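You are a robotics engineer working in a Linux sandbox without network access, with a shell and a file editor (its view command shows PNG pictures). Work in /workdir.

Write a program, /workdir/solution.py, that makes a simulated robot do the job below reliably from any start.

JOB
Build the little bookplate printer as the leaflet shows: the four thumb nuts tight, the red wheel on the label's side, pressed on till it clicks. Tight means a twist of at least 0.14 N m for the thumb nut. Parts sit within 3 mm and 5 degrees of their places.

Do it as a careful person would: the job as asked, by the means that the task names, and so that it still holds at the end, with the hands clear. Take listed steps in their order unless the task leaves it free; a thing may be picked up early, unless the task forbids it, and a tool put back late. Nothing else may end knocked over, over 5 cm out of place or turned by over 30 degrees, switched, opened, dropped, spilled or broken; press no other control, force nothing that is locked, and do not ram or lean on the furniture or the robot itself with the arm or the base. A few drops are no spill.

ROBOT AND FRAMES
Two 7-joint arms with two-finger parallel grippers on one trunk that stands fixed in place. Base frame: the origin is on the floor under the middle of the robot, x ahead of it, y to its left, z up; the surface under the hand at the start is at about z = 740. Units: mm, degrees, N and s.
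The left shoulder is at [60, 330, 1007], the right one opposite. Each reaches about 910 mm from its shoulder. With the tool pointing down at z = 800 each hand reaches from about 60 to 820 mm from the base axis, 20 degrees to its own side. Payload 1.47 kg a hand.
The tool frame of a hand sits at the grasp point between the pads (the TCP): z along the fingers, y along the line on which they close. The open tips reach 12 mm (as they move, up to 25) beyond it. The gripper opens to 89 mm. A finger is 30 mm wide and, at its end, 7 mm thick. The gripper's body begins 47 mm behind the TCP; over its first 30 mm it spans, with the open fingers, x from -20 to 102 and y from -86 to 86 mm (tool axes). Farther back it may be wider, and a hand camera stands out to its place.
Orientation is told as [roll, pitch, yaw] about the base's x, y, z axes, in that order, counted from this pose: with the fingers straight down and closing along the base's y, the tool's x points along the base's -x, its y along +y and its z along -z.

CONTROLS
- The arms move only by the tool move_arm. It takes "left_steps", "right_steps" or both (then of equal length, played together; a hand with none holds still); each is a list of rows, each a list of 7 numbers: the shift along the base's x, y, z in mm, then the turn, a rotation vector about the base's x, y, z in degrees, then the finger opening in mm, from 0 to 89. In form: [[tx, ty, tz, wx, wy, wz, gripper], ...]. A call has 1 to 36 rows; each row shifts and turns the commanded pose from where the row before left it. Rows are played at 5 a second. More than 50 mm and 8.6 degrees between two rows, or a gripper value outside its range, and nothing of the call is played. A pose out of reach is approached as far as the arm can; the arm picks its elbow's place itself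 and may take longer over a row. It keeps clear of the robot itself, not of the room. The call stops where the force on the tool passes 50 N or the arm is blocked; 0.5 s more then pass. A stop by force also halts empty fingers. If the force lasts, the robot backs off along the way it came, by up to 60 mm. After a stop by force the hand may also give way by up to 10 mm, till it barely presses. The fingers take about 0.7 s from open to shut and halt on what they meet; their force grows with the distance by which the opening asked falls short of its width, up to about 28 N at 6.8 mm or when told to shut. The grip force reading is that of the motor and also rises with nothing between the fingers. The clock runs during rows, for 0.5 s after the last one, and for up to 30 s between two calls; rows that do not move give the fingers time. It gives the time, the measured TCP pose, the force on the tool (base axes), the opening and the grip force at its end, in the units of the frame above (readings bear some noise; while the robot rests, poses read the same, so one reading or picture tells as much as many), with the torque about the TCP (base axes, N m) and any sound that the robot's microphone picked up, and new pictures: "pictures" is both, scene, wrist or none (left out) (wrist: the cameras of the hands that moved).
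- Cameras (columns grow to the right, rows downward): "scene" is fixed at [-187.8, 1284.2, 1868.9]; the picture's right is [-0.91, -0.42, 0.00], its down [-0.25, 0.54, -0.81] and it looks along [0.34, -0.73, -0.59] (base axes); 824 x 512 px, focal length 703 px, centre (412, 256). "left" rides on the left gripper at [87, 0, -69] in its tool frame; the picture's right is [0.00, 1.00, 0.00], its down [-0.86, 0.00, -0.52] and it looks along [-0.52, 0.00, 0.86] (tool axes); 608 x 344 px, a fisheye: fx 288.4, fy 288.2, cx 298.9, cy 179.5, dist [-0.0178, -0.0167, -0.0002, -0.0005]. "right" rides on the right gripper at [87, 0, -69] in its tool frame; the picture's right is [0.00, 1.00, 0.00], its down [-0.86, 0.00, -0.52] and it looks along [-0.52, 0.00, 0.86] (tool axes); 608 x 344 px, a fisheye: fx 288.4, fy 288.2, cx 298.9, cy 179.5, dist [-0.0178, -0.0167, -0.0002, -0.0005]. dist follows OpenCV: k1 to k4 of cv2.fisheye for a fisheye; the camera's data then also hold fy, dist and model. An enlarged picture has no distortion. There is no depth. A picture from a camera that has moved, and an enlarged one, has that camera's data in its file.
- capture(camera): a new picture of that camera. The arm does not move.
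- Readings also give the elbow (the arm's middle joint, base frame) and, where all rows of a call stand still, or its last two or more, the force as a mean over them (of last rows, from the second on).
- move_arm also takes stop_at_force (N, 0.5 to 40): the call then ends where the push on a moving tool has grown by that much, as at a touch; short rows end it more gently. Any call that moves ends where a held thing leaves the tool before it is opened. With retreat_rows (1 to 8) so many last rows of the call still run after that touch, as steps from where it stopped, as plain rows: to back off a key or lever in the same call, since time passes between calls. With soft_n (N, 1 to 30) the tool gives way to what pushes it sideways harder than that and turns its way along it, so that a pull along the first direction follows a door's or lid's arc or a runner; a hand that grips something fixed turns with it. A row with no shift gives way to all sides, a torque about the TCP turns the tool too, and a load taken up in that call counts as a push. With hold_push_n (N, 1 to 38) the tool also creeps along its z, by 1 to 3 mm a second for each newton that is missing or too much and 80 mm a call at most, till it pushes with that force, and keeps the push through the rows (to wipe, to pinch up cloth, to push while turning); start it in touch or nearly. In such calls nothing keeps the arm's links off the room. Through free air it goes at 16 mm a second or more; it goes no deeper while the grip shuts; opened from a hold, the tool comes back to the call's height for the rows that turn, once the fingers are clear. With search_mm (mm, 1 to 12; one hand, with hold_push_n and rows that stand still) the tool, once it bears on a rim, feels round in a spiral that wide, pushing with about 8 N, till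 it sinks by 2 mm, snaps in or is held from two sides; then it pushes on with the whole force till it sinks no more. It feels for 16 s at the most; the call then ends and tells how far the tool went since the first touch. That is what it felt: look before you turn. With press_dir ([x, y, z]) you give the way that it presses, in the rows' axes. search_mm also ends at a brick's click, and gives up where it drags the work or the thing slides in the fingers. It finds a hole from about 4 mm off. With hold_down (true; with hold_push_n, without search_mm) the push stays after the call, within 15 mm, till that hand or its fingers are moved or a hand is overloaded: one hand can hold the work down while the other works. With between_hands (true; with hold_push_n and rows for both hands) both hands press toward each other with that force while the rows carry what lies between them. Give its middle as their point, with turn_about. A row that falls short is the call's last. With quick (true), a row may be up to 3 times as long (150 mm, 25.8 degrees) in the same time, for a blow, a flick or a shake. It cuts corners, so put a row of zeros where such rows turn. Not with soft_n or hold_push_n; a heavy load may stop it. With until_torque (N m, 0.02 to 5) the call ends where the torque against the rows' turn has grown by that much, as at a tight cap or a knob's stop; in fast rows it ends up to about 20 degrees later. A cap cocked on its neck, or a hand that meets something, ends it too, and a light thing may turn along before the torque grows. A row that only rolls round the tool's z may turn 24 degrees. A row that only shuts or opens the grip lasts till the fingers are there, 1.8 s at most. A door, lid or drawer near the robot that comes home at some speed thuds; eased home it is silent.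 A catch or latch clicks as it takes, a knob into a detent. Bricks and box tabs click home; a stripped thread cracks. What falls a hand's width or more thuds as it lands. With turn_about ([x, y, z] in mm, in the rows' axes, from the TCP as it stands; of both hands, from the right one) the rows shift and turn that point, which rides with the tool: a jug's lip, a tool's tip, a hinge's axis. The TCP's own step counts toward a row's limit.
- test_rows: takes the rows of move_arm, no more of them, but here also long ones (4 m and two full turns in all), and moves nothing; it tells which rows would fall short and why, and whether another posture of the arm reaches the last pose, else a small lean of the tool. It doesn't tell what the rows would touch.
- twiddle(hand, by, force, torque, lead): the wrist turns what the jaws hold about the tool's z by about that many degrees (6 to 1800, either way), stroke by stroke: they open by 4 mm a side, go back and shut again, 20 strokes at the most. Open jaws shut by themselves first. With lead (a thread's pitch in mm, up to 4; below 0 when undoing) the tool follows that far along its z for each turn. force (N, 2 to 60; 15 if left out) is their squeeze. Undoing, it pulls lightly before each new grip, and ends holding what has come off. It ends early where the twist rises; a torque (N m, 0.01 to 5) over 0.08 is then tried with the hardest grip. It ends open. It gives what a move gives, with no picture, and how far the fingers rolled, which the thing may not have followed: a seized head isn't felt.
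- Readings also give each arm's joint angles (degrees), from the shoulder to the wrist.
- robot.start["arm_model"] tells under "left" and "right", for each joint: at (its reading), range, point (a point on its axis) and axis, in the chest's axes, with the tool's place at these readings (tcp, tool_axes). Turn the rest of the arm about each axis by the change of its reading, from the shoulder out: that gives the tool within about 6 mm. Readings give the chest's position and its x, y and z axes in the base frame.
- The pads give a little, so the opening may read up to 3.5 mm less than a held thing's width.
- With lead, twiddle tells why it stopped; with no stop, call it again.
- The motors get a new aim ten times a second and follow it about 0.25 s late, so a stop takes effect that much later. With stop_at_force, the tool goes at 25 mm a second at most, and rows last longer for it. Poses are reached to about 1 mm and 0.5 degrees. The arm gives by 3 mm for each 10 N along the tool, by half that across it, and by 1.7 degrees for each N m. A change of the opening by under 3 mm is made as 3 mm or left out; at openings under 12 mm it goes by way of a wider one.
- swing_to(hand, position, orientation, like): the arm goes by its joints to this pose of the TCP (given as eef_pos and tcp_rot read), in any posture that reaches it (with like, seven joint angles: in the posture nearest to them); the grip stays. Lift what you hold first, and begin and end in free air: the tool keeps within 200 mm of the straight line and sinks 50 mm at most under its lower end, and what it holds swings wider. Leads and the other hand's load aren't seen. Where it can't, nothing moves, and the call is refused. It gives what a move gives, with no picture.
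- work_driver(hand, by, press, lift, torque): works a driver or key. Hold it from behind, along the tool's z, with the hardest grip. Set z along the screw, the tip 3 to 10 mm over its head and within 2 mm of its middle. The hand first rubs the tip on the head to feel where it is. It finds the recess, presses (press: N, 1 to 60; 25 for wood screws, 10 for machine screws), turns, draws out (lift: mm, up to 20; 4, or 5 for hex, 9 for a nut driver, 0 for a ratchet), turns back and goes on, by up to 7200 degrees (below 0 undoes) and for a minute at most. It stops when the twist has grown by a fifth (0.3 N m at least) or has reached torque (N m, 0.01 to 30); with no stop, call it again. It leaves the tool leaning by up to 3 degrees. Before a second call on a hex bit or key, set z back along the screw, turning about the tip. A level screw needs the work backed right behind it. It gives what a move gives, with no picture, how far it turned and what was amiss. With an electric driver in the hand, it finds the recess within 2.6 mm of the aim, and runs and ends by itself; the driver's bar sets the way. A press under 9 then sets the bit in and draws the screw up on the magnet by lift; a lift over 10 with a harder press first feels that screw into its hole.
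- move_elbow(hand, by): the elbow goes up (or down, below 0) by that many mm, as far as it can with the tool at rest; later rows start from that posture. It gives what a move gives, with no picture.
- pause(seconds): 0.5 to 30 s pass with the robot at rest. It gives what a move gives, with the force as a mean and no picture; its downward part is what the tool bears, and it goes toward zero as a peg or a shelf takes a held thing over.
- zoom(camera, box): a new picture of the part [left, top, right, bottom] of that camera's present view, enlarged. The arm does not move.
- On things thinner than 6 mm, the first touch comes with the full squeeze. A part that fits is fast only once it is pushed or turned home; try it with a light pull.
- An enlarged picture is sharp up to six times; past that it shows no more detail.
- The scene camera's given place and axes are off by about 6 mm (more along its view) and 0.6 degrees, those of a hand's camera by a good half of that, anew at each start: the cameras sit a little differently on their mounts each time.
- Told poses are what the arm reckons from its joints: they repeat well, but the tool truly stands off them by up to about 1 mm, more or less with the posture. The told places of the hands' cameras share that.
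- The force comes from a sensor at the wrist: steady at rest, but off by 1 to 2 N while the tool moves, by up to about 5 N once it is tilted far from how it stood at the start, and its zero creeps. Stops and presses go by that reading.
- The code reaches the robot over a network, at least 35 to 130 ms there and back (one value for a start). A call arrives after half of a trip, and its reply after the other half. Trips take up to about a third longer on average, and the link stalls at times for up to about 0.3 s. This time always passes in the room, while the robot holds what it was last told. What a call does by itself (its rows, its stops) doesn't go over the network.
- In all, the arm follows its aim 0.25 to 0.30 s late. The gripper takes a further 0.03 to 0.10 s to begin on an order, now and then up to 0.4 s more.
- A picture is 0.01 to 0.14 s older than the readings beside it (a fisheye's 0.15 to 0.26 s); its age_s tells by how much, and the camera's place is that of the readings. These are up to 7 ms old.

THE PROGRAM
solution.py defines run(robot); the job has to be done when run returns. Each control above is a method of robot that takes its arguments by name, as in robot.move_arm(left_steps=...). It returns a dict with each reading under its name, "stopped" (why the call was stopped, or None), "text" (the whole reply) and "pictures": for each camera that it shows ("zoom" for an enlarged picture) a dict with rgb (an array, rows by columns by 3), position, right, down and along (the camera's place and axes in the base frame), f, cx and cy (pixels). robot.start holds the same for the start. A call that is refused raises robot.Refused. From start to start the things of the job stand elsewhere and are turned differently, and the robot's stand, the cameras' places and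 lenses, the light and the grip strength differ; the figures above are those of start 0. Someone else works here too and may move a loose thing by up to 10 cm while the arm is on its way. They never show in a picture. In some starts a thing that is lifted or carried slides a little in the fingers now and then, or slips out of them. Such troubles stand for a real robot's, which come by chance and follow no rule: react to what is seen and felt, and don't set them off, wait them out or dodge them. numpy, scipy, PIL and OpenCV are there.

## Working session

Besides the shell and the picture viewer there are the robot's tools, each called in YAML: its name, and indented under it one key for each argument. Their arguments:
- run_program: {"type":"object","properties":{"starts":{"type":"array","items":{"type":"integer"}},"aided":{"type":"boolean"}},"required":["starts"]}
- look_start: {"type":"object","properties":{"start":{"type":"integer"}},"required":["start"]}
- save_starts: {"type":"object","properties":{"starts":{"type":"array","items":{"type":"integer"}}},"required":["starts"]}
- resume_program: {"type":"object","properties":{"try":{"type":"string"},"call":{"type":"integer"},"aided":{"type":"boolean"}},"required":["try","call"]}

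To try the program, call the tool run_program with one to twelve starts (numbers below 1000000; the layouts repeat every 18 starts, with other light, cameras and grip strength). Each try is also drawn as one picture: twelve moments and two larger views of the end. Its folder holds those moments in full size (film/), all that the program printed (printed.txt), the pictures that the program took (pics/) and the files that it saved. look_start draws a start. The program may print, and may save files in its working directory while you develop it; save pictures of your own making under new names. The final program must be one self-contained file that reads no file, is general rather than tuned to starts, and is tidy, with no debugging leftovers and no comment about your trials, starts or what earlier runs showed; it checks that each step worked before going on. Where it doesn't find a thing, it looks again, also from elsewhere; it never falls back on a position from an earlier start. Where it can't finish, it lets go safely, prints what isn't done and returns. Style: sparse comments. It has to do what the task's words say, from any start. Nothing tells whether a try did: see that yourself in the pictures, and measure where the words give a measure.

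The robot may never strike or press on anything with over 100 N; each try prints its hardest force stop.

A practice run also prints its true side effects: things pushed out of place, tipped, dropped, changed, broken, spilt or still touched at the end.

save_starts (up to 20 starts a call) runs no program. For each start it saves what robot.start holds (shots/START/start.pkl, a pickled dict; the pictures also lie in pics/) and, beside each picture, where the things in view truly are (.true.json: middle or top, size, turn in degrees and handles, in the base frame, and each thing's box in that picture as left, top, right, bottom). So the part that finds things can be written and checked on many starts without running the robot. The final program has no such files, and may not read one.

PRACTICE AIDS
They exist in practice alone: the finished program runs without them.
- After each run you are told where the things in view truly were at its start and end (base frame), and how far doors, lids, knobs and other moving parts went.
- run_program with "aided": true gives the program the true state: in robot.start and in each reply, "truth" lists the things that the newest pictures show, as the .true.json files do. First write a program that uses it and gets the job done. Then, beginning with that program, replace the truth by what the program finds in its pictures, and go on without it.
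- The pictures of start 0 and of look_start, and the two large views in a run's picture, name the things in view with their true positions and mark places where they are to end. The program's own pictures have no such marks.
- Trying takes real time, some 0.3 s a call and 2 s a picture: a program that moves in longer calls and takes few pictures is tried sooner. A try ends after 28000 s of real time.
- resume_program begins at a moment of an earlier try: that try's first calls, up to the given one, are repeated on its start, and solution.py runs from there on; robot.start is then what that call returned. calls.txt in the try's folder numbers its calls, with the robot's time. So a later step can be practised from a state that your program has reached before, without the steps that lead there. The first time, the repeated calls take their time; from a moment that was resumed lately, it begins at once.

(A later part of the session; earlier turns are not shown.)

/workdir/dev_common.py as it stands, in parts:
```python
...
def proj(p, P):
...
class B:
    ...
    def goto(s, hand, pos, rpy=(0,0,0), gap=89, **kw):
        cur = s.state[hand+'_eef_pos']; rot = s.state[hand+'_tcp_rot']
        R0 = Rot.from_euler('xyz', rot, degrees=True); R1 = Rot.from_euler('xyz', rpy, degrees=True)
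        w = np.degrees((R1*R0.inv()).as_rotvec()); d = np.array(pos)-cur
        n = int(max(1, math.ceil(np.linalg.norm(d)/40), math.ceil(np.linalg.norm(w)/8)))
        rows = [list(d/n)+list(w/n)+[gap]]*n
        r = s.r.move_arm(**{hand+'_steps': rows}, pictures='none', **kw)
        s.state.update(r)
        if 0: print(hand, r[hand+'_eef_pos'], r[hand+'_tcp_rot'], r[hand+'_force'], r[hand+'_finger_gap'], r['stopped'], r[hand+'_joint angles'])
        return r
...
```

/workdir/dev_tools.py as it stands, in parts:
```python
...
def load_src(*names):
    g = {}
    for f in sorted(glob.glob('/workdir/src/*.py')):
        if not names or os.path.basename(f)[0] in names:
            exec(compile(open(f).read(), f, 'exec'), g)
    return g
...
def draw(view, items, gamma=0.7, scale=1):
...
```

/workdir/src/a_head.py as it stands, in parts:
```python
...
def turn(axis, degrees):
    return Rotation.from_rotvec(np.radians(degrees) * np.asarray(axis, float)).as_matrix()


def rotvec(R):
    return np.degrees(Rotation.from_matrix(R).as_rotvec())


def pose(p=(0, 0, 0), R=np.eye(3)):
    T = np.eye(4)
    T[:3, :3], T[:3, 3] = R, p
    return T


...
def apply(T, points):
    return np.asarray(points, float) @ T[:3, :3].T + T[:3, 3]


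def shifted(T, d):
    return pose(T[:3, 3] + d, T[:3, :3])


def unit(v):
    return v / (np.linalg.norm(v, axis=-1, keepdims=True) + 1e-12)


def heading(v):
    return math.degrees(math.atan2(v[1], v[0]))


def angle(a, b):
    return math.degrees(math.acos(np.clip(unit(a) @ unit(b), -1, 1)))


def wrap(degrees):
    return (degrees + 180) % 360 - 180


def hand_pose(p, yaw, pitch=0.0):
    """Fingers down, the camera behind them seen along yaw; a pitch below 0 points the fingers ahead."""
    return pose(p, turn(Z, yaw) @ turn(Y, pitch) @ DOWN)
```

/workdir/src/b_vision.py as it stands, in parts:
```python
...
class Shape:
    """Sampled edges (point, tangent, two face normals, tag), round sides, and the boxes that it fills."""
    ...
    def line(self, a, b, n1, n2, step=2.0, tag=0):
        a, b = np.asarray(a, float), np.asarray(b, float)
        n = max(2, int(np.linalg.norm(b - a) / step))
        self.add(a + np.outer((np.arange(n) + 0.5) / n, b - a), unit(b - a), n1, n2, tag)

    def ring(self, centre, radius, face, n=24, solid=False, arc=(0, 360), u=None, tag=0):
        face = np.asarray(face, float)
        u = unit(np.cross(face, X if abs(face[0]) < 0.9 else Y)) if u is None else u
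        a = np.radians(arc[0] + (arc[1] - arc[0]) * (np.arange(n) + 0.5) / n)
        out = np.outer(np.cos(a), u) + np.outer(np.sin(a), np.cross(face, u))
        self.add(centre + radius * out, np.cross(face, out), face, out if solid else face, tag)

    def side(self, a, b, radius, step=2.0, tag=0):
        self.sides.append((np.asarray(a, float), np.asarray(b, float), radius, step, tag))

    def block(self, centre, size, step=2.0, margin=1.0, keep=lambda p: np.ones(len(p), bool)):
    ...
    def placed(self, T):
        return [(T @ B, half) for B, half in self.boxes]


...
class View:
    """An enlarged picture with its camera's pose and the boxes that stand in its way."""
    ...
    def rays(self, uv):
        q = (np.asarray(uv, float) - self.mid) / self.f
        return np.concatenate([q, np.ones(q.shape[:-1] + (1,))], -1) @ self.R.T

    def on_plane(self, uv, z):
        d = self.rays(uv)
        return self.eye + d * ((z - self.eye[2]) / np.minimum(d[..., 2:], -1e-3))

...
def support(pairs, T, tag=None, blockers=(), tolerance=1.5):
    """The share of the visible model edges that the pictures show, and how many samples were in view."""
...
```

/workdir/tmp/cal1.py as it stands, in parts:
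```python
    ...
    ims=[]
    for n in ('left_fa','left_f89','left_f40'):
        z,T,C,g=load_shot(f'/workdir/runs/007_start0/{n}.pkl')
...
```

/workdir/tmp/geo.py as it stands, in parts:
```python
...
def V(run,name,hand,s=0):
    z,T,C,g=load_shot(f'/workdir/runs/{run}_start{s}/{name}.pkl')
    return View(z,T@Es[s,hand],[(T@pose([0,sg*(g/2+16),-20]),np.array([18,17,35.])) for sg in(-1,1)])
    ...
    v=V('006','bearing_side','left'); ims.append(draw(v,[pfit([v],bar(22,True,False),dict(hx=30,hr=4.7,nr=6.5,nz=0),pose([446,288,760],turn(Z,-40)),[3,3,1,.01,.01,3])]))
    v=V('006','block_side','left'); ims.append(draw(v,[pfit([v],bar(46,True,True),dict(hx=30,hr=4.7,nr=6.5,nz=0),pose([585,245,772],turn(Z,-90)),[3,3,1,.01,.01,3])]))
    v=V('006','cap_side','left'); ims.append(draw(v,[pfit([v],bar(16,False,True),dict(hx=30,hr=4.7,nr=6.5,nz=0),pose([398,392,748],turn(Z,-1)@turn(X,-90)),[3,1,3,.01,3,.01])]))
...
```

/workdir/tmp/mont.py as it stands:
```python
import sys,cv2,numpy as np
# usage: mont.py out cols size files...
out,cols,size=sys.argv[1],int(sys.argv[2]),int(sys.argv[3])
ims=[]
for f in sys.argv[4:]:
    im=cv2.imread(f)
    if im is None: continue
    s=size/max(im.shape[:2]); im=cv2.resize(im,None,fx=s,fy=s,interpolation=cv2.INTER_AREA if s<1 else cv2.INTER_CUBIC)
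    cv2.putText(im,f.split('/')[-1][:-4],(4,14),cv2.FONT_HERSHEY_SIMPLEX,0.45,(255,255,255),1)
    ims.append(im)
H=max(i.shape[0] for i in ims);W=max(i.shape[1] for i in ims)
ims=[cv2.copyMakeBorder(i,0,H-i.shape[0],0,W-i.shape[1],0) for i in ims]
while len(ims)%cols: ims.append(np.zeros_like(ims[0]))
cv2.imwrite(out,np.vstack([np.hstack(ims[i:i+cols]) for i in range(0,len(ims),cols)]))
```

View /workdir/tmp/a.png

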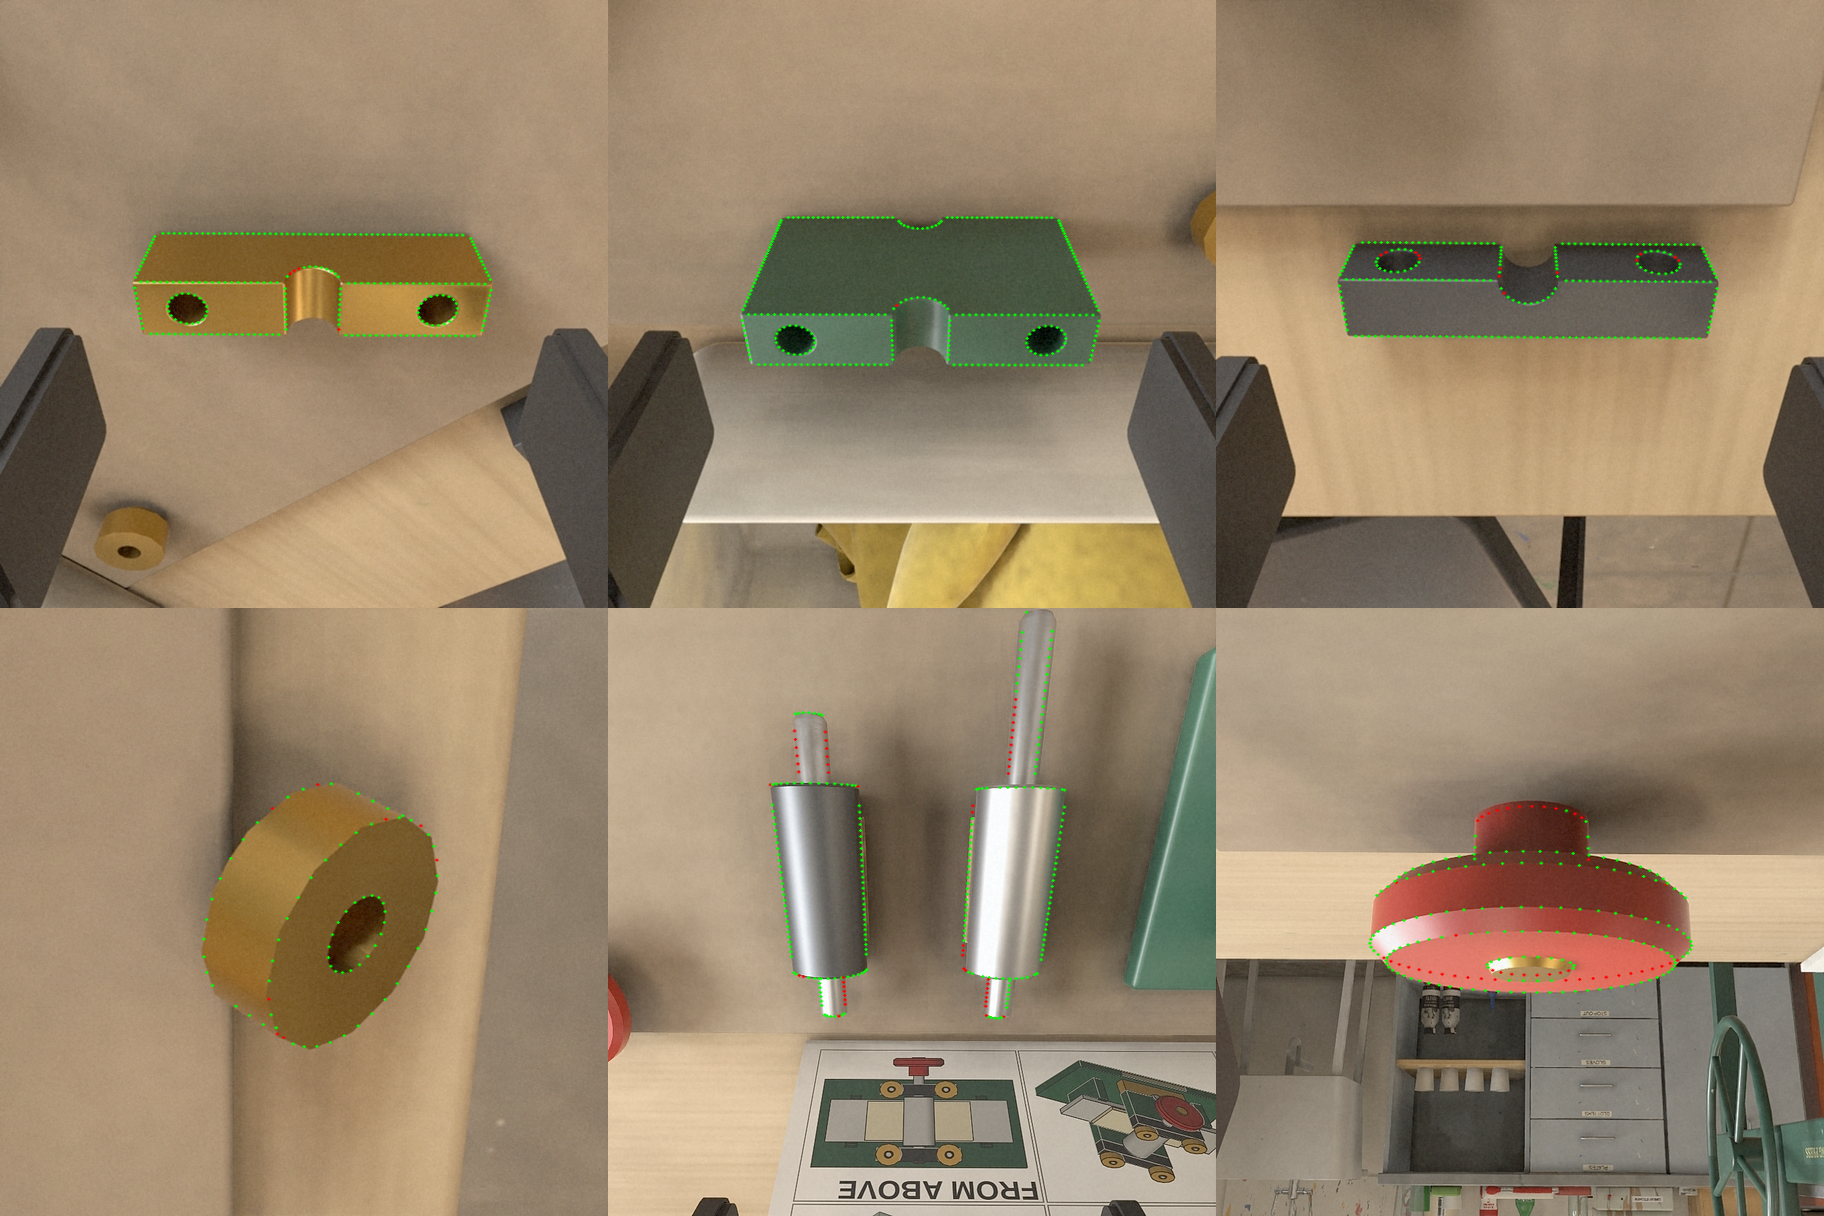

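```bash
cd /workdir && cat > tmp/env.py <<'EOF'
import sys; sys.path.insert(0,'/workdir'); sys.path.insert(0,'/workdir/tmp')
from geo import *
from dev_common import proj
vs=[V('007',n,h) for h in('left','right') for n in (h+'_b0',h+'_b1')]+[V('006','plate','right'),V('006','rollers','right'),V('006','felt_side','right')]
sift=cv2.SIFT_create(); kd=[sift.detectAndCompute(cv2.cvtColor(v.rgb,cv2.COLOR_RGB2GRAY),None) for v in vs]
P=[]
for i,j in itertools.combinations(range(len(vs)),2):
    if np.linalg.norm(vs[i].eye-vs[j].eye)<40: continue
    for m,n in cv2.BFMatcher().knnMatch(kd[i][1],kd[j][1],k=2):
        if m.distance<0.7*n.distance:
            a,b=unit(vs[i].rays(kd[i][0][m.queryIdx].pt)),unit(vs[j].rays(kd[j][0][m.trainIdx].pt))
            t=np.linalg.lstsq(np.stack([a,-b],1),vs[j].eye-vs[i].eye,rcond=None)[0]
            p,q=vs[i].eye+t[0]*a,vs[j].eye+t[1]*b
            if np.linalg.norm(p-q)<1 and 610<p[0]<800 and p[2]>745 and angle(a,b)>6: P.append((p+q)/2)
P=np.array(P); w=np.ones(len(P))
for _ in range(20):
    A=np.c_[np.ones(len(P)),P[:,1]+60,P[:,2]-749]; x=np.linalg.lstsq(A*w[:,None],P[:,0]*w,rcond=None)[0]; w=1/(1+((A@x-P[:,0])/2)**2)
print(len(P),x,np.degrees(np.arctan(x[2])),P.min(0),P.max(0))
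d=pickle.load(open('/workdir/shots/0/start.pkl','rb'))
xs=np.arange(760,250,-0.6); ys=np.arange(470,-600,-0.6); G=np.stack(list(np.meshgrid(xs,ys,indexing='ij'))+[np.full((len(xs),len(ys)),749.)],-1)
out=[]
for h in('left','right'):
    p=d['pictures'][h]; uv=proj(p,G).astype(np.float32)-.5; out.append(cv2.remap(p['rgb'][:,:,::-1],uv[...,0],uv[...,1],cv2.INTER_CUBIC))
im=np.where((G[...,1:2]>-50),out[0],out[1]).copy()
for x in range(300,760,50): cv2.line(im,(0,int((760-x)/.6)),(2000,int((760-x)/.6)),(255,0,0),1); cv2.putText(im,str(x),(2,int((760-x)/.6)),0,.5,(255,255,255))
for y in range(-550,470,50): cv2.line(im,(int((470-y)/.6),0),(int((470-y)/.6),2000),(255,0,0),1); cv2.putText(im,str(y),(int((470-y)/.6),12),0,.5,(255,255,255))
cv2.imwrite('/workdir/tmp/a.png',im)
# tray: near rim line by triangulation of edge lines
def tray(q):
    s=Shape(); s.line([q['x'],170,q['z']],[q['x'],330.1,q['z']],Z,Z,3); s.line([q['xb'],170,742],[q['xb'],330.1,742],Z,Z,3); return s
v=V('006','block_side','left'); print(v.eye, unit(v.rays([300,523]))); v2=V('007','left_f89','left'); print(v2.eye,[unit(v2.rays(u)) for u in ([147,430],[455,470],[180,338],[440,392])])
a,b=v.rays([300,523]),v2.rays([300,449]); t=np.linalg.lstsq(np.stack([a,-b],1)[[0,2]],(v2.eye-v.eye)[[0,2]],rcond=None)[0]; rim=v.eye+t[0]*a; print('rim',rim)
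print([v2.on_plane(np.array(u,float),rim[2]) for u in ([147,430],[465,475])],[v2.on_plane(np.array(u,float),742) for u in ([170,338],[445,392])])
EOF
python3 tmp/env.py
```

```text
295 [627.42   0.01   0.35] 19.196674063992837 [ 628.01 -281.02  750.14] [685.27  83.83 913.98]
[495.04 244.1  893.95] [ 0.86 -0.01 -0.51]
[285.48 160.28 969.8 ] [array([ 0.92,  0.02, -0.4 ]), array([ 0.75,  0.57, -0.34]), array([ 0.84,  0.03, -0.54]), array([ 0.7 ,  0.55, -0.46])]
rim [609.94 242.52 825.28]
[array([620.39, 166.19, 825.28]), array([605.75, 410.35, 825.28])] [array([642.14, 163.43, 742.  ]), array([635.67, 437.85, 742.  ])]
```

View /workdir/tmp/a.png

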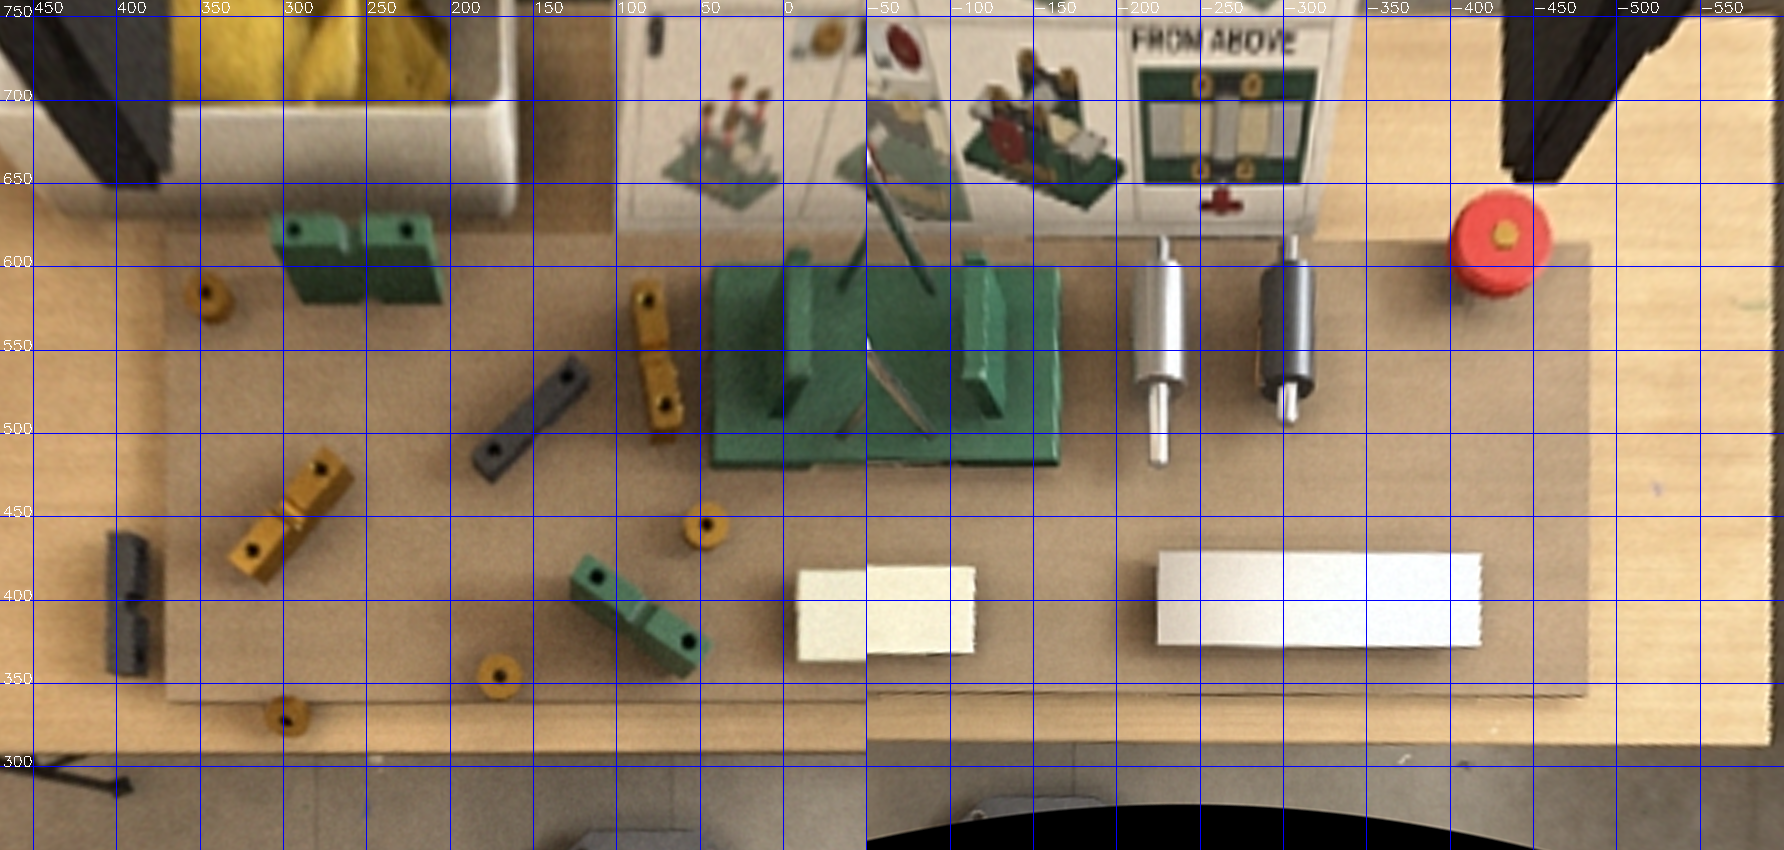

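```bash
cd /workdir && cat > src/c_models.py <<'EOF'


# ---------------------------------------------------------------- the gripper and the parts

HOLE, NOTCH, COLLAR = 1, 2, 3
RODS = [(a, b) for b in (43, -43) for a in (-30, 30)]
ROD_TOP, DECK = 112.0, 12.0


def tip(gap):
    """How far the finger tips reach beyond the TCP."""
    return float(np.interp(gap, [0, 16, 26, 32, 40, 50, 58, 70, 89], [24.3, 25.2, 25.1, 24.7, 24.0, 22.7, 21.0, 18.4, 12.2]))


def finger_shape(gap):
    shape, end = Shape(), tip(gap) - 0.003 * gap
    for s in (-1, 1):
        y = s * 0.505 * gap
        shape.line([15.7, y + s * 7.1, end - 4], [15.7, y + s * 7.1, end - (14 if gap > 60 else 11)], X, X, 0.7)
        shape.line([14.7, y + s * 2.7, end - 1], [14.7, y + s * 6.3, end - 1], X, X, 0.5)
        shape.line([11, y, end - 1.15], [-11, y, end - 1.15], X, X, 1)
        shape.line([-15, y, end - 5], [-15, y, end - 30], X, X, 1)
    return shape


def span(low, high):
    low, high = np.asarray(low, float), np.asarray(high, float)
    return pose((low + high) / 2), np.abs(high - low) / 2


def gripper_boxes(gap, camera=True):
    end, y = tip(gap), gap / 2
    boxes = [span((-23, -50, -70), (23, 50, -45)), span((-34, -47, -140), (34, 47, -70))]
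    for s in (-1, 1):
        boxes += [span((-16, s * y, end - 42), (16, s * (y + 7.2), end)),
                  span((-9, s * y, end - 42), (9, s * (y + 13), end - 10)),
                  span((-13, s * (y + 3), end - 60), (13, s * (y + 24), end - 36)),
                  span((-10, s * (y + 20), end - 76), (10, s * (50 + 0.84 * y), end - 50))]
    if camera:
        boxes += [span((-54, -17, -122), (-30, 17, -78)), span((-48, -48, -260), (48, 48, -140)),
                  span((34, -12, -128), (80, 12, -86)), (pose((96, 0, -80), turn(Y, -31)), np.array([14, 17, 13.0]))]
    return boxes


def bar_shape(height, notches):
    shape, half = Shape(), height / 2
    shape.block((0, 0, 0), (84, 16, height), 1.5,
                keep=lambda p: (abs(p[:, 0]) > 7.4) | ~np.isin(np.sign(p[:, 2]), notches))
    for s, a in itertools.product((-1, 1), repeat=2):
        shape.ring((a * 30.1, 0, s * half), 4.8, s * Z, 20, tag=HOLE)
        if s in notches:
            shape.line((a * 6.6, -7, s * half), (a * 6.6, 7, s * half), s * Z, s * Z, 1.5, NOTCH)
            shape.ring((0, a * 8, s * half), 6.5, a * Y, 12, arc=(-75, 75), u=-s * Z, tag=NOTCH)
    return shape


def nut_shape():
    """The origin is the middle of the head; the collar is below it."""
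    shape = Shape()
    for s in (-1, 1):
        shape.ring((0, 0, s * 4.5), 12.8, s * Z, 36, solid=True)
    shape.side((0, 0, -4), (0, 0, 4), 12.8, 1.2)
    shape.ring((0, 0, 4.5), 4.3, Z, 24, tag=HOLE)
    shape.ring((0, 0, -8.5), 4.3, -Z, 24, tag=HOLE)
    shape.ring((0, 0, -8.5), 8.0, -Z, 30, solid=True, tag=COLLAR)
    shape.side((0, 0, -8.2), (0, 0, -4.8), 8.0, 1.0, COLLAR)
    shape.boxes = [(pose(R=turn(Z, a)), np.array([12.5, 5.2, 4.5])) for a in (0, 45, 90, 135)]
    return shape


def roller_shape(reach):
    """The axis is x; the stub at +x ends at reach."""
    shape = Shape()
    for s, end in ((-1, 53), (1, reach)):
        shape.ring((s * 32.8, 0, 0), 15.8, s * X, 36, solid=True)
        shape.ring((s * (end - 0.3), 0, 0), 5.4, s * X, 16, solid=True)
        shape.side((s * 35, 0, 0), (s * (end - 2), 0, 0), 5.9, 1.5)
    shape.side((-31, 0, 0), (31, 0, 0), 16)
    shape.boxes = [(pose(R=turn(X, a)), np.array([33, 14.7, 6.1])) for a in (0, 45, 90, 135)]
    shape.boxes.append(span((-53, -4.5, -4.5), (reach, 4.5, 4.5)))
    return shape


def slab_shape(size):
    shape = Shape()
    shape.block((0, 0, 0), size, 2.5, 2.0)
    return shape


def wheel_shape():
    """The origin is the middle of the rim; the hub is below it."""
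    shape = Shape()
    shape.ring((0, 0, -20.5), 11, -Z, 30, solid=True)
    shape.side((0, 0, -20), (0, 0, -8), 11, 1.5)
    for s in (-1, 1):
        shape.ring((0, 0, s * 3.5), 29, s * Z, 60, solid=True)
        shape.ring((0, 0, s * 6.5), 26, s * Z, 48)
    shape.ring((0, 0, 7.3), 7.5, Z, 20, solid=True, tag=COLLAR)
    shape.boxes = [(pose(R=turn(Z, a)), np.array([26.5, 11, 6])) for a in (0, 45, 90, 135)]
    shape.boxes.append(span((-8, -8, -20.5), (8, 8, 0)))
    return shape


def base_shape():
    """The origin is under its middle; x runs along it and the label faces -y."""
    shape = Shape()
    shape.block((0, 0, 6.3), (209.5, 115.6, 12.6), 3, 4)
    for s in (-1, 1):
        shape.block((s * 68.2, 0, 32), (11.5, 67.7, 39.5), 3, 4)
    for a, b in RODS:
        shape.side((a, b, 16), (a, b, 109), 3.95, 2)
        shape.ring((a, b, ROD_TOP), 3, Z, 12, tag=HOLE)
        shape.boxes.append(span((a - 3.4, b - 3.4, DECK), (a + 3.4, b + 3.4, ROD_TOP)))
    return shape


SHAPES = {"base": base_shape(), "bearing": bar_shape(22, [1]), "block": bar_shape(46, [-1, 1]),
          "cap": bar_shape(16, [-1]), "nut": nut_shape(), "short roller": roller_shape(53),
          "long roller": roller_shape(78), "plate": slab_shape((190, 56, 8)), "felt": slab_shape((110, 52, 5)),
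          "wheel": wheel_shape()}
BARS = {"bearing": 22.0, "block": 46.0, "cap": 16.0}
EOF
cat > src/d_arm.py <<'EOF'


# ---------------------------------------------------------------- arms

class Trouble(Exception):
    """A step did not work as planned."""


def split_yaw(R):
    """R as a turn about the vertical after the smallest tilt."""
    q = Rotation.from_matrix(R @ DOWN).as_quat()
    yaw = math.degrees(2 * math.atan2(q[2], q[3]))
    return yaw, rotvec(turn(Z, -yaw) @ R @ DOWN)


class Arm:
    def __init__(self, robot, name):
        self.robot, self.name, self.side = robot, name, 1 if name == "left" else -1
        self.read(robot.start)
        self.opening = 89.0
        model = robot.start["arm_model"][name]
        chest = pose(robot.start["chest position"], np.array(robot.start["chest axes"]).T)
        self.points, self.axes = apply(chest, model["point"]), unit(np.array(model["axis"]) @ chest[:3, :3].T)
        self.zero, self.limits = np.array(model["at"]), np.array(model["range"])
        self.tool = chest @ pose(model["tcp"], Rotation.from_matrix(np.array(model["tool_axes"]).T).as_matrix())
        self.shoulder = self.points[0]
        self.lens = robot.start["pictures"][name]
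        self.told = inv(self.T) @ camera_pose(self.lens)
        self.camera = self.told

    def read(self, reply):
        n = self.name
        self.T = pose(reply[n + "_eef_pos"], Rotation.from_euler("xyz", reply[n + "_tcp_rot"], degrees=True).as_matrix() @ DOWN)
        self.force, self.moment = np.array(reply[n + "_force"]), np.array(reply[n + "_moment"])
        self.gap, self.joints = reply[n + "_finger_gap"], np.array(reply[n + "_joint angles"])
        self.reply = reply
        return reply

    @property
    def at(self):
        return self.T[:3, 3].copy()

    def chain(self, q):
        """The tool's pose and each joint's point and axis at these angles."""
        M, points, axes = np.eye(4), [], []
        for p, a, change in zip(self.points, self.axes, q - self.zero):
            points.append(apply(M, p))
            axes.append(M[:3, :3] @ a)
            R = cv2.Rodrigues(a * math.radians(change))[0]
            M = M @ pose(p - R @ p, R)
        return M @ self.tool, np.array(points), np.array(axes)

    def wound(self, T):
        """The yaw of a pose counted from the shoulder's direction, the way that the last joint winds: 0 to 360."""
        wrist = T[:3, 3] - 200 * T[:3, 2] - self.shoulder
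        return (self.side * (split_yaw(T[:3, :3])[0] - heading(wrist))) % 360

    def solve(self, T):
        """Joint angles with the elbow up that reach T with some room to spare, or None."""
        wrist = T[:3, 3] - 200 * T[:3, 2] - self.shoulder
        q = np.array([10 - self.side * heading(wrist), 15, -15, 100, 0, 65, self.wound(T) - 180])
        for _ in range(40):
            M, points, axes = self.chain(q)
            error = np.append(T[:3, 3] - M[:3, 3], 5 * rotvec(T[:3, :3] @ M[:3, :3].T))
            if np.abs(error).max() < 0.5:
                inside = (q > self.limits[:, 0] + 12) & (q < self.limits[:, 1] - 12)
                return q if inside.all() and q[3] > 30 else None
            J = np.vstack([np.radians(np.cross(axes, M[:3, 3] - points)).T, 5 * axes.T])
            step = J.T @ np.linalg.solve(J @ J.T + 0.02 * np.eye(6), error)
            q = q + step * min(1, 20 / np.abs(step).max())
        return None

    def play(self, rows, **options):
        """Plays rows, in several calls if need be; tells whether they were stopped."""
        for first in range(0, len(rows), 36):
            part = [[float(v) for v in row] for row in rows[first:first + 36]]
            reply = self.read(self.robot.move_arm(**{self.name + "_steps": part}, pictures="none", **options))
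            self.opening = part[-1][6]
            if reply["stopped"]:
                return True
        return False

    def rows_along(self, goals, gap, pace):
        rows, T, wound = [], self.T, self.wound(self.T)
        wound += 360 * round((self.joints[6] + 180 - wound) / 360)
        for goal in goals:
            (yaw0, tilt0), (yaw1, tilt1) = split_yaw(T[:3, :3]), split_yaw(goal[:3, :3])
            sweep = wrap(yaw1 - yaw0)
            if abs(sweep) > 12:
                sweep += 360 * round((self.side * (self.wound(goal) - wound) - sweep) / 360)
            d = goal[:3, 3] - T[:3, 3]
            n = max(1, math.ceil(max(np.linalg.norm(d) / pace, math.hypot(sweep, np.linalg.norm(tilt1 - tilt0)) / 7.5)))
            before = T[:3, :3]
            for k in range(1, n + 1):
                R = turn(Z, yaw0 + sweep * k / n) @ turn(tilt0 + (tilt1 - tilt0) * k / n, 1) @ DOWN
                rows.append([*(d / n), *rotvec(R @ before.T), gap])
                before = R
            T, wound = goal, self.wound(goal)
        return rows

    def go(self, *goals, gap=None, pace=40.0, settle=0, **options):
        gap = self.opening if gap is None else gap
        return self.play(self.rows_along(goals, gap, pace) + [[0] * 6 + [gap]] * settle, **options)

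    def shift(self, d, pace=40.0, gap=None, settle=0, **options):
        gap, n = self.opening if gap is None else gap, max(1, math.ceil(np.linalg.norm(d) / pace))
        return self.play([[*(np.asarray(d) / n), 0, 0, 0, gap]] * n + [[0] * 6 + [gap]] * settle, **options)

    def trim(self, goal, tolerance=0.35):
        """Takes out what the last move left over."""
        for _ in range(3):
            d, w = goal[:3, 3] - self.at, rotvec(goal[:3, :3] @ self.T[:3, :3].T)
            if np.linalg.norm(d) < tolerance and np.linalg.norm(w) < tolerance:
                break
            self.go(goal, settle=1)

    def grip(self, gap):
        self.play([[0] * 6 + [gap]] * 2)

    def rest(self, seconds=0.5):
        self.read(self.robot.pause(seconds=seconds))

    def boxes(self, T=None, gap=None, camera=True):
        T = self.T if T is None else T
        return [(T @ B, half) for B, half in gripper_boxes(self.gap if gap is None else gap, camera)]

    def pixels(self, points):
        """Where points of the room lie in the fisheye picture."""
        c = apply(inv(self.T @ self.camera), points)
        r = np.hypot(c[..., 0], c[..., 1]) + 1e-9
        t = np.arctan2(r, c[..., 2])
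        t = t * (1 + sum(k * np.minimum(t, 1.3) ** (2 * i + 2) for i, k in enumerate(self.lens["dist"])))
        return c[..., :2] * (t / r)[..., None] * [self.lens["f"], self.lens["fy"]] + [self.lens["cx"], self.lens["cy"]]

    def zoom(self, points):
        """An enlarged picture that takes in these points."""
        height, width = self.lens["rgb"].shape[:2]
        uv = self.pixels(np.asarray(points, float))
        low = np.clip(uv.min(0) - 6, 0, [width - 60, height - 60])
        high = np.clip(uv.max(0) + 6, low + 60, [width, height])
        return self.robot.zoom(camera=self.name, box=[int(v) for v in (*low, *high)])["pictures"]["zoom"]

    def view(self, points):
        return View(self.zoom(points), self.T @ self.camera, self.boxes(camera=False))

    def calibrate(self):
        """Finds the camera's place on the hand from pictures of the fingers."""
        pairs = []
        for gap in (40, 89):
            self.grip(gap)
            self.rest()
            shape = finger_shape(self.gap)
            frame = [(x, s * (gap / 2 + 16), z) for x, z in ((22, 32), (-15, -20)) for s in (-1, 1)]
            pairs.append((View(self.zoom(apply(self.T, frame)), self.told), shape))
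        starts = [pose(k * self.told[:3, 2]) for k in (-8, -4, 0, 4, 8)]
        fits = [fit(pairs, np.eye(4), (4, 4, 5, 0.25, 0.25, 0.25), (24, 16, 12, 8, 5, 3, 2), start=s) for s in starts]
        T = max(fits, key=lambda T: support(pairs, T)[0])
        self.camera = inv(T) @ self.told
        return support(pairs, T)[0] > 0.8


def camera_pose(picture):
    axes = np.stack([picture["right"], picture["down"], picture["along"]], 1)
    return pose(picture["position"], Rotation.from_matrix(axes).as_matrix())


def corners(boxes, grow=0.0):
    signs = np.array(list(itertools.product((-1, 1), repeat=3)))
    return np.vstack([apply(B, signs * (half + grow)) for B, half in boxes])
EOF
cat > mk.sh <<'EOF'
#!/bin/bash
# mk.sh exp_file : experiment build;  mk.sh : final build;  mk.sh dev : final build with logging
cd /workdir
if [ -z "$1" ]; then cat src/*.py > solution.py
elif [ "$1" = dev ]; then cat src/*.py dev_log.py > solution.py
else cat src/*.py dev_log.py "$1" > solution.py; fi
python3 -m py_compile solution.py && wc -l solution.py
EOF
chmod +x mk.sh
cat > dev_log.py <<'EOF'


# ---- development logging
import pickle as _pickle, os as _os
np.set_printoptions(precision=2, suppress=True, linewidth=170)
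_LOG = open("log.txt", "w", buffering=1)
_N = [0]
def log(*a):
    print(*a, file=_LOG)
def truth_of(robot, name):
    tr = robot.start["truth"]; things = tr["things"] if isinstance(tr, dict) else tr
    return [t for t in things if t["name"] == name]
_view = Arm.view
def _logged_view(self, points):
    z = self.zoom(points); _N[0] += 1
    v = View(z, self.T @ self.camera, self.boxes(camera=False)); v.number = _N[0]
    _os.makedirs("v", exist_ok=True)
    cv2.imwrite("v/%03d.png" % _N[0], z["rgb"][:, :, ::-1])
    _pickle.dump(dict(f=z["f"], cx=z["cx"], cy=z["cy"], T=self.T, camera=self.camera, gap=self.gap, hand=self.name), open("v/%03d.pkl" % _N[0], "wb"))
    log("  view", _N[0], self.name, self.at, round(self.gap, 1))
    return v
Arm.view = _logged_view
_read = Arm.read
def _logged_read(self, reply):
    r = _read(self, reply)
    extra = [l for l in reply["text"].split("\n") if not l.startswith(("left", "right", "chest", "clock"))]
    y, t = split_yaw(self.T[:3, :3])
    log("   ", reply["clock"], self.name[0], self.at, "yaw %.1f" % y, t[:2], "F", self.force, "M", self.moment, "gap", self.gap, "q", self.joints.round().astype(int), reply["stopped"] or "", " | ".join(extra))
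    return r
Arm.read = _logged_read
EOF
cat >> dev_tools.py <<'EOF'
def load_view(G, run, n):
    d = pickle.load(open(f'/workdir/runs/{run}/v/{n:03d}.pkl','rb'))
    d['rgb'] = cv2.imread(f'/workdir/runs/{run}/v/{n:03d}.png')[:,:,::-1]
    v = G['View'](d, d['T']@d['camera'], [(d['T']@B,h) for B,h in G['gripper_boxes'](d['gap'],False)])
    v.T = d['T']; v.gap = d['gap']
    return v
EOF
cat > tmp/exp1.py <<'EOF'

def run(robot):
    L, R = Arm(robot, "left"), Arm(robot, "right")
    b = truth_of(robot, "printer base")[0]
    B = pose([*b["centre"][:2], 749], turn(Z, b["yaw"]))
    L.go(hand_pose([330, 450, 1050], 50))
    def look(tag):
        nonlocal B
        R.go(shifted(R.T, [0, 0, max(0, 930 - R.at[2])]), hand_pose(B[:3, 3] + [-30, 0, 180], 0), gap=89, settle=2)
        v = R.view(corners(SHAPES["base"].placed(B), 10))
        B = fit([(v, SHAPES["base"])], B, (15, 15, 0.5, 0.1, 0.1, 8), (30, 30, 20, 20, 12, 8, 5, 3, 2))
        print(tag, B[:3, 3], heading(B[:3, 0]), support([(v, SHAPES["base"])], B))
    R.go(hand_pose(B[:3, 3] + [-120, -100, 200], 0))
    print(R.calibrate(), R.camera[:3, 3])
    look("start")
    def take():
        G = hand_pose(apply(B, [68, 0, 24 + 25]), heading(B[:3, 0]) + 90)
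        R.go(shifted(G, [0, 0, 120]), gap=26); R.go(G, pace=20); R.grip(0); R.rest()
        log("took")
    take()
    for k in range(5):
        R.shift([0, 0, 2], settle=3)
    R.shift([0, 0, -10], settle=3)
    log("drag")
    for k in range(4):
        R.shift([-8, 0, 0], pace=4)
    R.grip(26); R.shift([0, 0, 120])
    look("dragged 32")
    take()
    log("turn")
    for k in range(3):
        R.play([[0, 0, 0, 0, 0, 2, 0]] * 2, turn_about=[0, 68, 0])
    R.grip(26); R.shift([0, 0, 120])
    look("turned 12")
    log("rods")
    G = hand_pose(apply(B, [0, -43, 112 - 35 + 20]), heading(B[:3, 0]) + 90)
    R.go(shifted(G, [0, 0, 60]), gap=80); R.go(G, pace=20); R.grip(0); R.rest()
    for k in range(6):
        R.shift([0, 0, 4], settle=3)
    R.view(corners(SHAPES["base"].placed(B), 10))
    R.shift([0, 0, -24], pace=4, stop_at_force=15)
    R.grip(80); R.shift([0, 0, 60])
    look("after rods")
EOF
./mk.sh tmp/exp1.py
```

```text
601 solution.py
```

run_program:
  starts: [1]
  aided: true

```text
start 1: the program ran to its end; ended at 73 s after 55 calls; force stops 0; side effects: none; picture: runs/008_start1/film.png
truly, at the start (base frame, mm): printer base middle [535.0, -60.0, 805.0], turned -90.0 degrees; lower bearing middle [585.0, 125.0, 760.0], turned -90.0 degrees; lower bearing middle [375.0, 49.0, 760.0], turned 177.0 degrees; side block middle [575.0, 285.0, 772.0], turned -170.0 degrees; side block middle [460.0, 91.0, 772.0], turned 0.0 degrees; bearing cap middle [371.0, 360.0, 757.0], turned 113.0 degrees; bearing cap middle [466.0, 204.0, 757.0], turned -50.0 degrees; short roller middle [550.0, -300.0, 767.0], turned -90.0 degrees; long roller middle [537.0, -225.0, 767.0], turned -90.0 degrees; bed plate middle [395.0,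 -320.0, 761.0], turned -90.0 degrees; felt pad middle [388.0, -60.0, 759.0], turned -90.0 degrees; thumb nut middle [593.0, 210.0, 755.0], turned 132.0 degrees; thumb nut middle [494.0, 341.0, 755.0], turned -135.0 degrees; thumb nut middle [428.0, 326.0, 755.0], turned 41.0 degrees; thumb nut middle [532.0, 202.0, 755.0], turned 116.0 degrees; hand wheel middle [565.0, -457.0, 763.0], turned 32.0 degrees
truly, at the end (base frame, mm): printer base middle [510.0, -70.0, 805.0], turned -92.0 degrees; lower bearing middle [585.0, 125.0, 760.0], turned -90.0 degrees; lower bearing middle [375.0, 49.0, 760.0], turned 177.0 degrees; side block middle [575.0, 285.0, 772.0], turned -170.0 degrees; side block middle [460.0, 91.0, 772.0], turned 0.0 degrees; bearing cap middle [371.0, 360.0, 757.0], turned 113.0 degrees; bearing cap middle [466.0, 204.0, 757.0], turned -50.0 degrees; short roller middle [550.0, -300.0, 767.0], turned -90.0 degrees; long roller middle [537.0, -225.0, 767.0], turned -90.0 degrees; bed plate middle [395.0, -320.0, 761.0], turned -90.0 degrees; felt pad middle [388.0, -60.0, 759.0], turned -90.0 degrees; thumb nut middle [593.0, 210.0, 755.0], turned 132.0 degrees; thumb nut middle [494.0, 341.0, 755.0], turned -135.0 degrees; thumb nut middle [428.0, 326.0, 755.0], turned 41.0 degrees; thumb nut middle [532.0, 202.0, 755.0], turned 116.0 degrees; hand wheel middle [565.0, -457.0, 763.0], turned 32.0 degrees
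False [ 89.83  -0.54 -72.83]
start [528.05 -63.84 752.1 ] -89.63499508119004 (0.7621201265037819, 863)
dragged 32 [510.05 -70.05 754.28] -95.36449179140625 (0.8693423285321505, 864)
turned 12 [510.44 -70.09 754.86] -95.29571435020829 (0.8677632811800529, 861)
after rods [502.79 -74.13 755.27] -91.51202997330469 (0.8828823958390833, 863)
```

```bash
cd /workdir && cut -c1-135 runs/008_start1/log.txt | sed 's/ q .*//' | awk 'NR<9 || (NR>11 && NR<25) || NR>40'; ls runs/008_start1/pics; python3 tmp/mont.py tmp/a.png 3 400 runs/008_start1/pics/00[0-9]_zoom.png runs/008_start1/v/004.png
```

```text
    0.0 l [ 374.8  112.9 1134.9] yaw 0.0 [0. 0.] F [0. 0. 0.] M [0. 0. 0.] gap 88.8
    0.0 r [ 340.7 -192.9 1146. ] yaw 0.0 [0. 0.] F [0. 0. 0.] M [0. 0. 0.] gap 88.8
    2.5 l [ 329.6  451.  1049.9] yaw 50.1 [ 0.1 -0. ] F [ 0.   0.1 -0.1] M [-0.01  0.02 -0.01] gap 88.8
    4.3 r [ 415.7 -160.2  949.9] yaw 0.0 [-0.1  0.2] F [0.3 0.1 0.4] M [-0.01  0.02  0.  ] gap 88.8
    5.8 r [ 415.4 -160.3  949.8] yaw 0.0 [0. 0.] F [-0.1  0.  -0.1] M [-0.01 -0.01  0.  ] gap 40.0
    6.9 r [ 415.4 -160.3  949.8] yaw 0.0 [0. 0.] F [-0.2 -0.1  0.3] M [ 0.01 -0.04  0.  ] gap 40.0
    8.6 r [ 415.4 -160.3  949.8] yaw 0.0 [0. 0.] F [-0.2  0.1  0.3] M [-0.02 -0.03  0.  ] gap 88.8
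    9.7 r [ 415.4 -160.3  949.8] yaw 0.0 [0. 0.] F [-0.2 -0.1  0. ] M [ 0.01 -0.03  0.01] gap 88.8
    15.9 r [ 528.3 -131.8  800.6] yaw 0.1 [-0.1 -0. ] F [-0.2  0.3  0.5] M [-0.05 -0.02  0.  ] gap 25.5
    17.2 r [ 527.9 -128.   800.8] yaw 0.1 [ 0.2 -0.1] F [0.2 5.1 0.1] M [ 0.04 -0.36 -0.14] gap 12.0
    18.4 r [ 527.9 -128.1  800.8] yaw 0.1 [ 0.2 -0.1] F [1.2 5.3 0.1] M [ 0.06 -0.43 -0.22] gap 12.0
took
    19.8 r [ 527.9 -128.1  800.8] yaw 0.1 [0.1 0. ] F [-0.5  5.6 -2.5] M [ 0.1   0.24 -0.07] gap 12.0
    21.3 r [ 527.9 -128.1  800.9] yaw 0.1 [0.1 0. ] F [ 1.9  6.6 -7.6] M [ 0.08 -0.44 -0.24] gap 12.0
    22.8 r [ 527.9 -128.2  801. ] yaw 0.1 [ 0.1 -0.1] F [ 3.5  5.8 -9.6] M [ 0.11 -0.03 -0.08] gap 12.0
    24.2 r [ 527.5 -128.3  801. ] yaw -0.1 [0. 0.] F [  6.    6.6 -15. ] M [ 0.16 -0.11 -0.28] gap 12.0
    25.7 r [ 525.6 -129.3  801.1] yaw -0.4 [-0.   0.2] F [  1.9   6.2 -16.4] M [ 0.15 -0.2  -0.51] gap 12.0
    27.2 r [ 525.8 -129.4  801.1] yaw -0.4 [0.2 0.4] F [-6.4  3.1  4.9] M [ 0.14  0.52 -0.4 ] gap 12.0
drag
    28.3 r [ 525.6 -129.6  801.1] yaw -0.5 [ 0.4 -0.1] F [9.3 4.9 0. ] M [ 0.17  0.18 -0.37] gap 12.0
    29.4 r [ 519.8 -130.5  801.2] yaw -1.5 [ 0.4 -1.1] F [13.3  4.7  0.2] M [ 0.05 -0.31 -0.82] gap 12.0
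    50.2 r [ 518.  -138.6  923.5] yaw 4.0 [0.3 1.7] F [-0.3  0.1 -0.3] M [-0.01 -0.05  0.  ] gap 26.3
    51.9 r [479.7 -69.7 933.7] yaw 0.0 [ 0.3 -0.1] F [-0.1  0.1 -0.1] M [-0.01 -0.02  0.  ] gap 88.8
  view 3 right [479.7 -69.7 933.7] 88.8
rods
    53.0 r [467.7 -66.  912.1] yaw -5.2 [-0.4  0.2] F [-0.3  0.3  0.1] M [-0.05 -0.07  0.  ] gap 80.1
    54.5 r [467.3 -65.8 851.3] yaw -5.1 [-0.2 -0.1] F [0.  0.3 0. ] M [-0.03 -0.01  0.  ] gap 80.1
    56.0 r [467.6 -61.5 854.2] yaw -5.2 [ 0.5 -0.2] F [-0.1  5.6  2.3] M [-0.45 -0.01 -0.28] gap 68.0
    57.1 r [467.6 -61.5 854.1] yaw -5.1 [ 0.5 -0.2] F [0.7 4.8 0.2] M [ 0.54 -0.07  0.17] gap 68.0
    58.6 r [467.6 -61.6 854.2] yaw -5.1 [ 0.4 -0.1] F [ 3.6  7.6 -5.6] M [-0.07  0.04  0.02] gap 68.0
    60.1 r [466.2 -62.6 854.5] yaw -4.7 [0.2 0.1] F [  5.3   7.8 -13. ] M [ 0.18 -0.04  0.26] gap 68.0
    61.6 r [464.4 -64.  854.9] yaw -4.4 [-0.2  0.4] F [  3.6   6.9 -15.9] M [-0.06  0.04  0.39] gap 68.0
    63.0 r [463.4 -65.6 856.8] yaw -4.5 [-0.3  0.8] F [  1.4   4.7 -18. ] M [-0.02  0.07  0.33] gap 68.0
    64.5 r [463.6 -66.9 860.2] yaw -4.9 [-0.3  0.8] F [  2.2   3.6 -19.2] M [-0.05  0.11  0.19] gap 68.0
    66.0 r [463.9 -68.  863.7] yaw -5.2 [-0.4  0.8] F [  3.2   2.9 -20.3] M [-0.07  0.14  0.08] gap 68.0
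  view 4 right [463.9 -68.  863.7] 68.0
    67.7 r [459.5 -67.8 858.9] yaw -5.6 [-0.3  1.2] F [-5.  -0.3 -5.5] M [-0.4   0.1  -0.29] gap 67.5
    69.8 r [459.6 -67.7 859.1] yaw -5.7 [-0.3  1.2] F [ 0.   0.1 -0.2] M [-0.02  0.    0.01] gap 79.5
    70.9 r [462.  -67.8 921. ] yaw -5.1 [-0.1  0.8] F [-0.1  0.  -0.1] M [-0.01  0.    0.01] gap 79.5
    72.4 r [480.6 -70.4 935.9] yaw -0.5 [-0.3 -0.1] F [-0.1  0.  -0.2] M [ 0.01 -0.02  0.01] gap 88.5
  view 5 right [480.6 -70.4 935.9] 88.5
000_left.json
000_left.png
000_right.json
000_right.png
000_scene.json
000_scene.png
006_zoom.json
006_zoom.png
009_zoom.json
009_zoom.png
012_zoom.json
012_zoom.png
034_zoom.json
034_zoom.png
048_zoom.json
048_zoom.png
061_zoom.json
061_zoom.png
067_zoom.json
067_zoom.png
```

View /workdir/tmp/a.png

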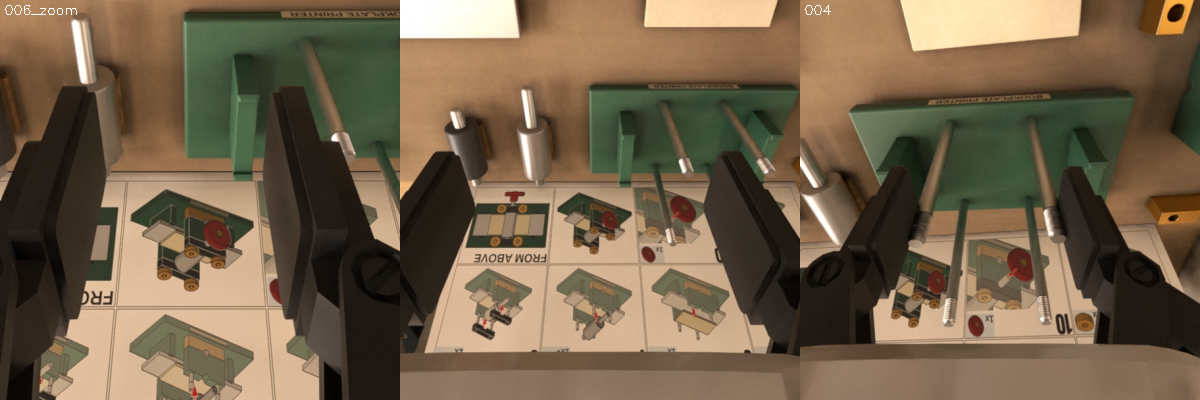

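```bash
cd /workdir && cat > tmp/c4.py <<'EOF'
import sys; sys.path.insert(0,'/workdir')
from dev_tools import *
globals().update(load_src())
np.set_printoptions(precision=2,suppress=True,linewidth=170)
told=pose([86.6,0,-69.25],turn(Y,-31.1)@turn(Z,90))
pairs=[]
for n,g in (('006',40),('009',88.8)):
    d=json.load(open(f'/workdir/runs/008_start1/pics/{n}_zoom.json')); d['rgb']=cv2.imread(f'/workdir/runs/008_start1/pics/{n}_zoom.png')[:,:,::-1]; print(d['f'],d['cx'],d['cy'])
    pairs.append((View(d,told),finger_shape(g)))
for k in (-8,-4,0,4,8):
    T=fit(pairs,np.eye(4),(4,4,5,.25,.25,.25),(24,16,12,8,5,3,2),start=pose(k*told[:3,2])); print(T[:3,3],rotvec(T[:3,:3]),support(pairs,T))
cv2.imwrite('/workdir/tmp/a.png',np.hstack([draw(v,[(s,T),(s,np.eye(4))]) for v,s in pairs]))
EOF
python3 tmp/c4.py; python3 -c "
import pickle,numpy as np
d=pickle.load(open('/workdir/shots/1/start.pkl','rb')); print(d['right_eef_pos'],d['pictures']['right']['position'],d['left_eef_pos'],d['pictures']['left']['position'])"
```

```text
738.6 296.6 51.2
447.6 298.4 149.0
[ 3.87 -2.77 -2.76] [ 0.02  0.12 -0.07] (0.9962121212121212, 264)
[ 3.87 -2.77 -2.76] [ 0.02  0.12 -0.07] (0.9962121212121212, 264)
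[ 3.87 -2.77 -2.76] [ 0.02  0.12 -0.07] (0.9962121212121212, 264)
[ 0.28 -0.16  2.33] [-0.17 -0.04  0.18] (0.351505036917374, 264)
[-3.1   0.49  3.7 ] [-0.23 -0.    0.23] (0.4108101485551081, 264)
[340.7, -192.9, 1146.0] [ 254.2 -194.1 1215.3] [374.8, 112.9, 1134.9] [ 288.4  112.  1204. ]
```

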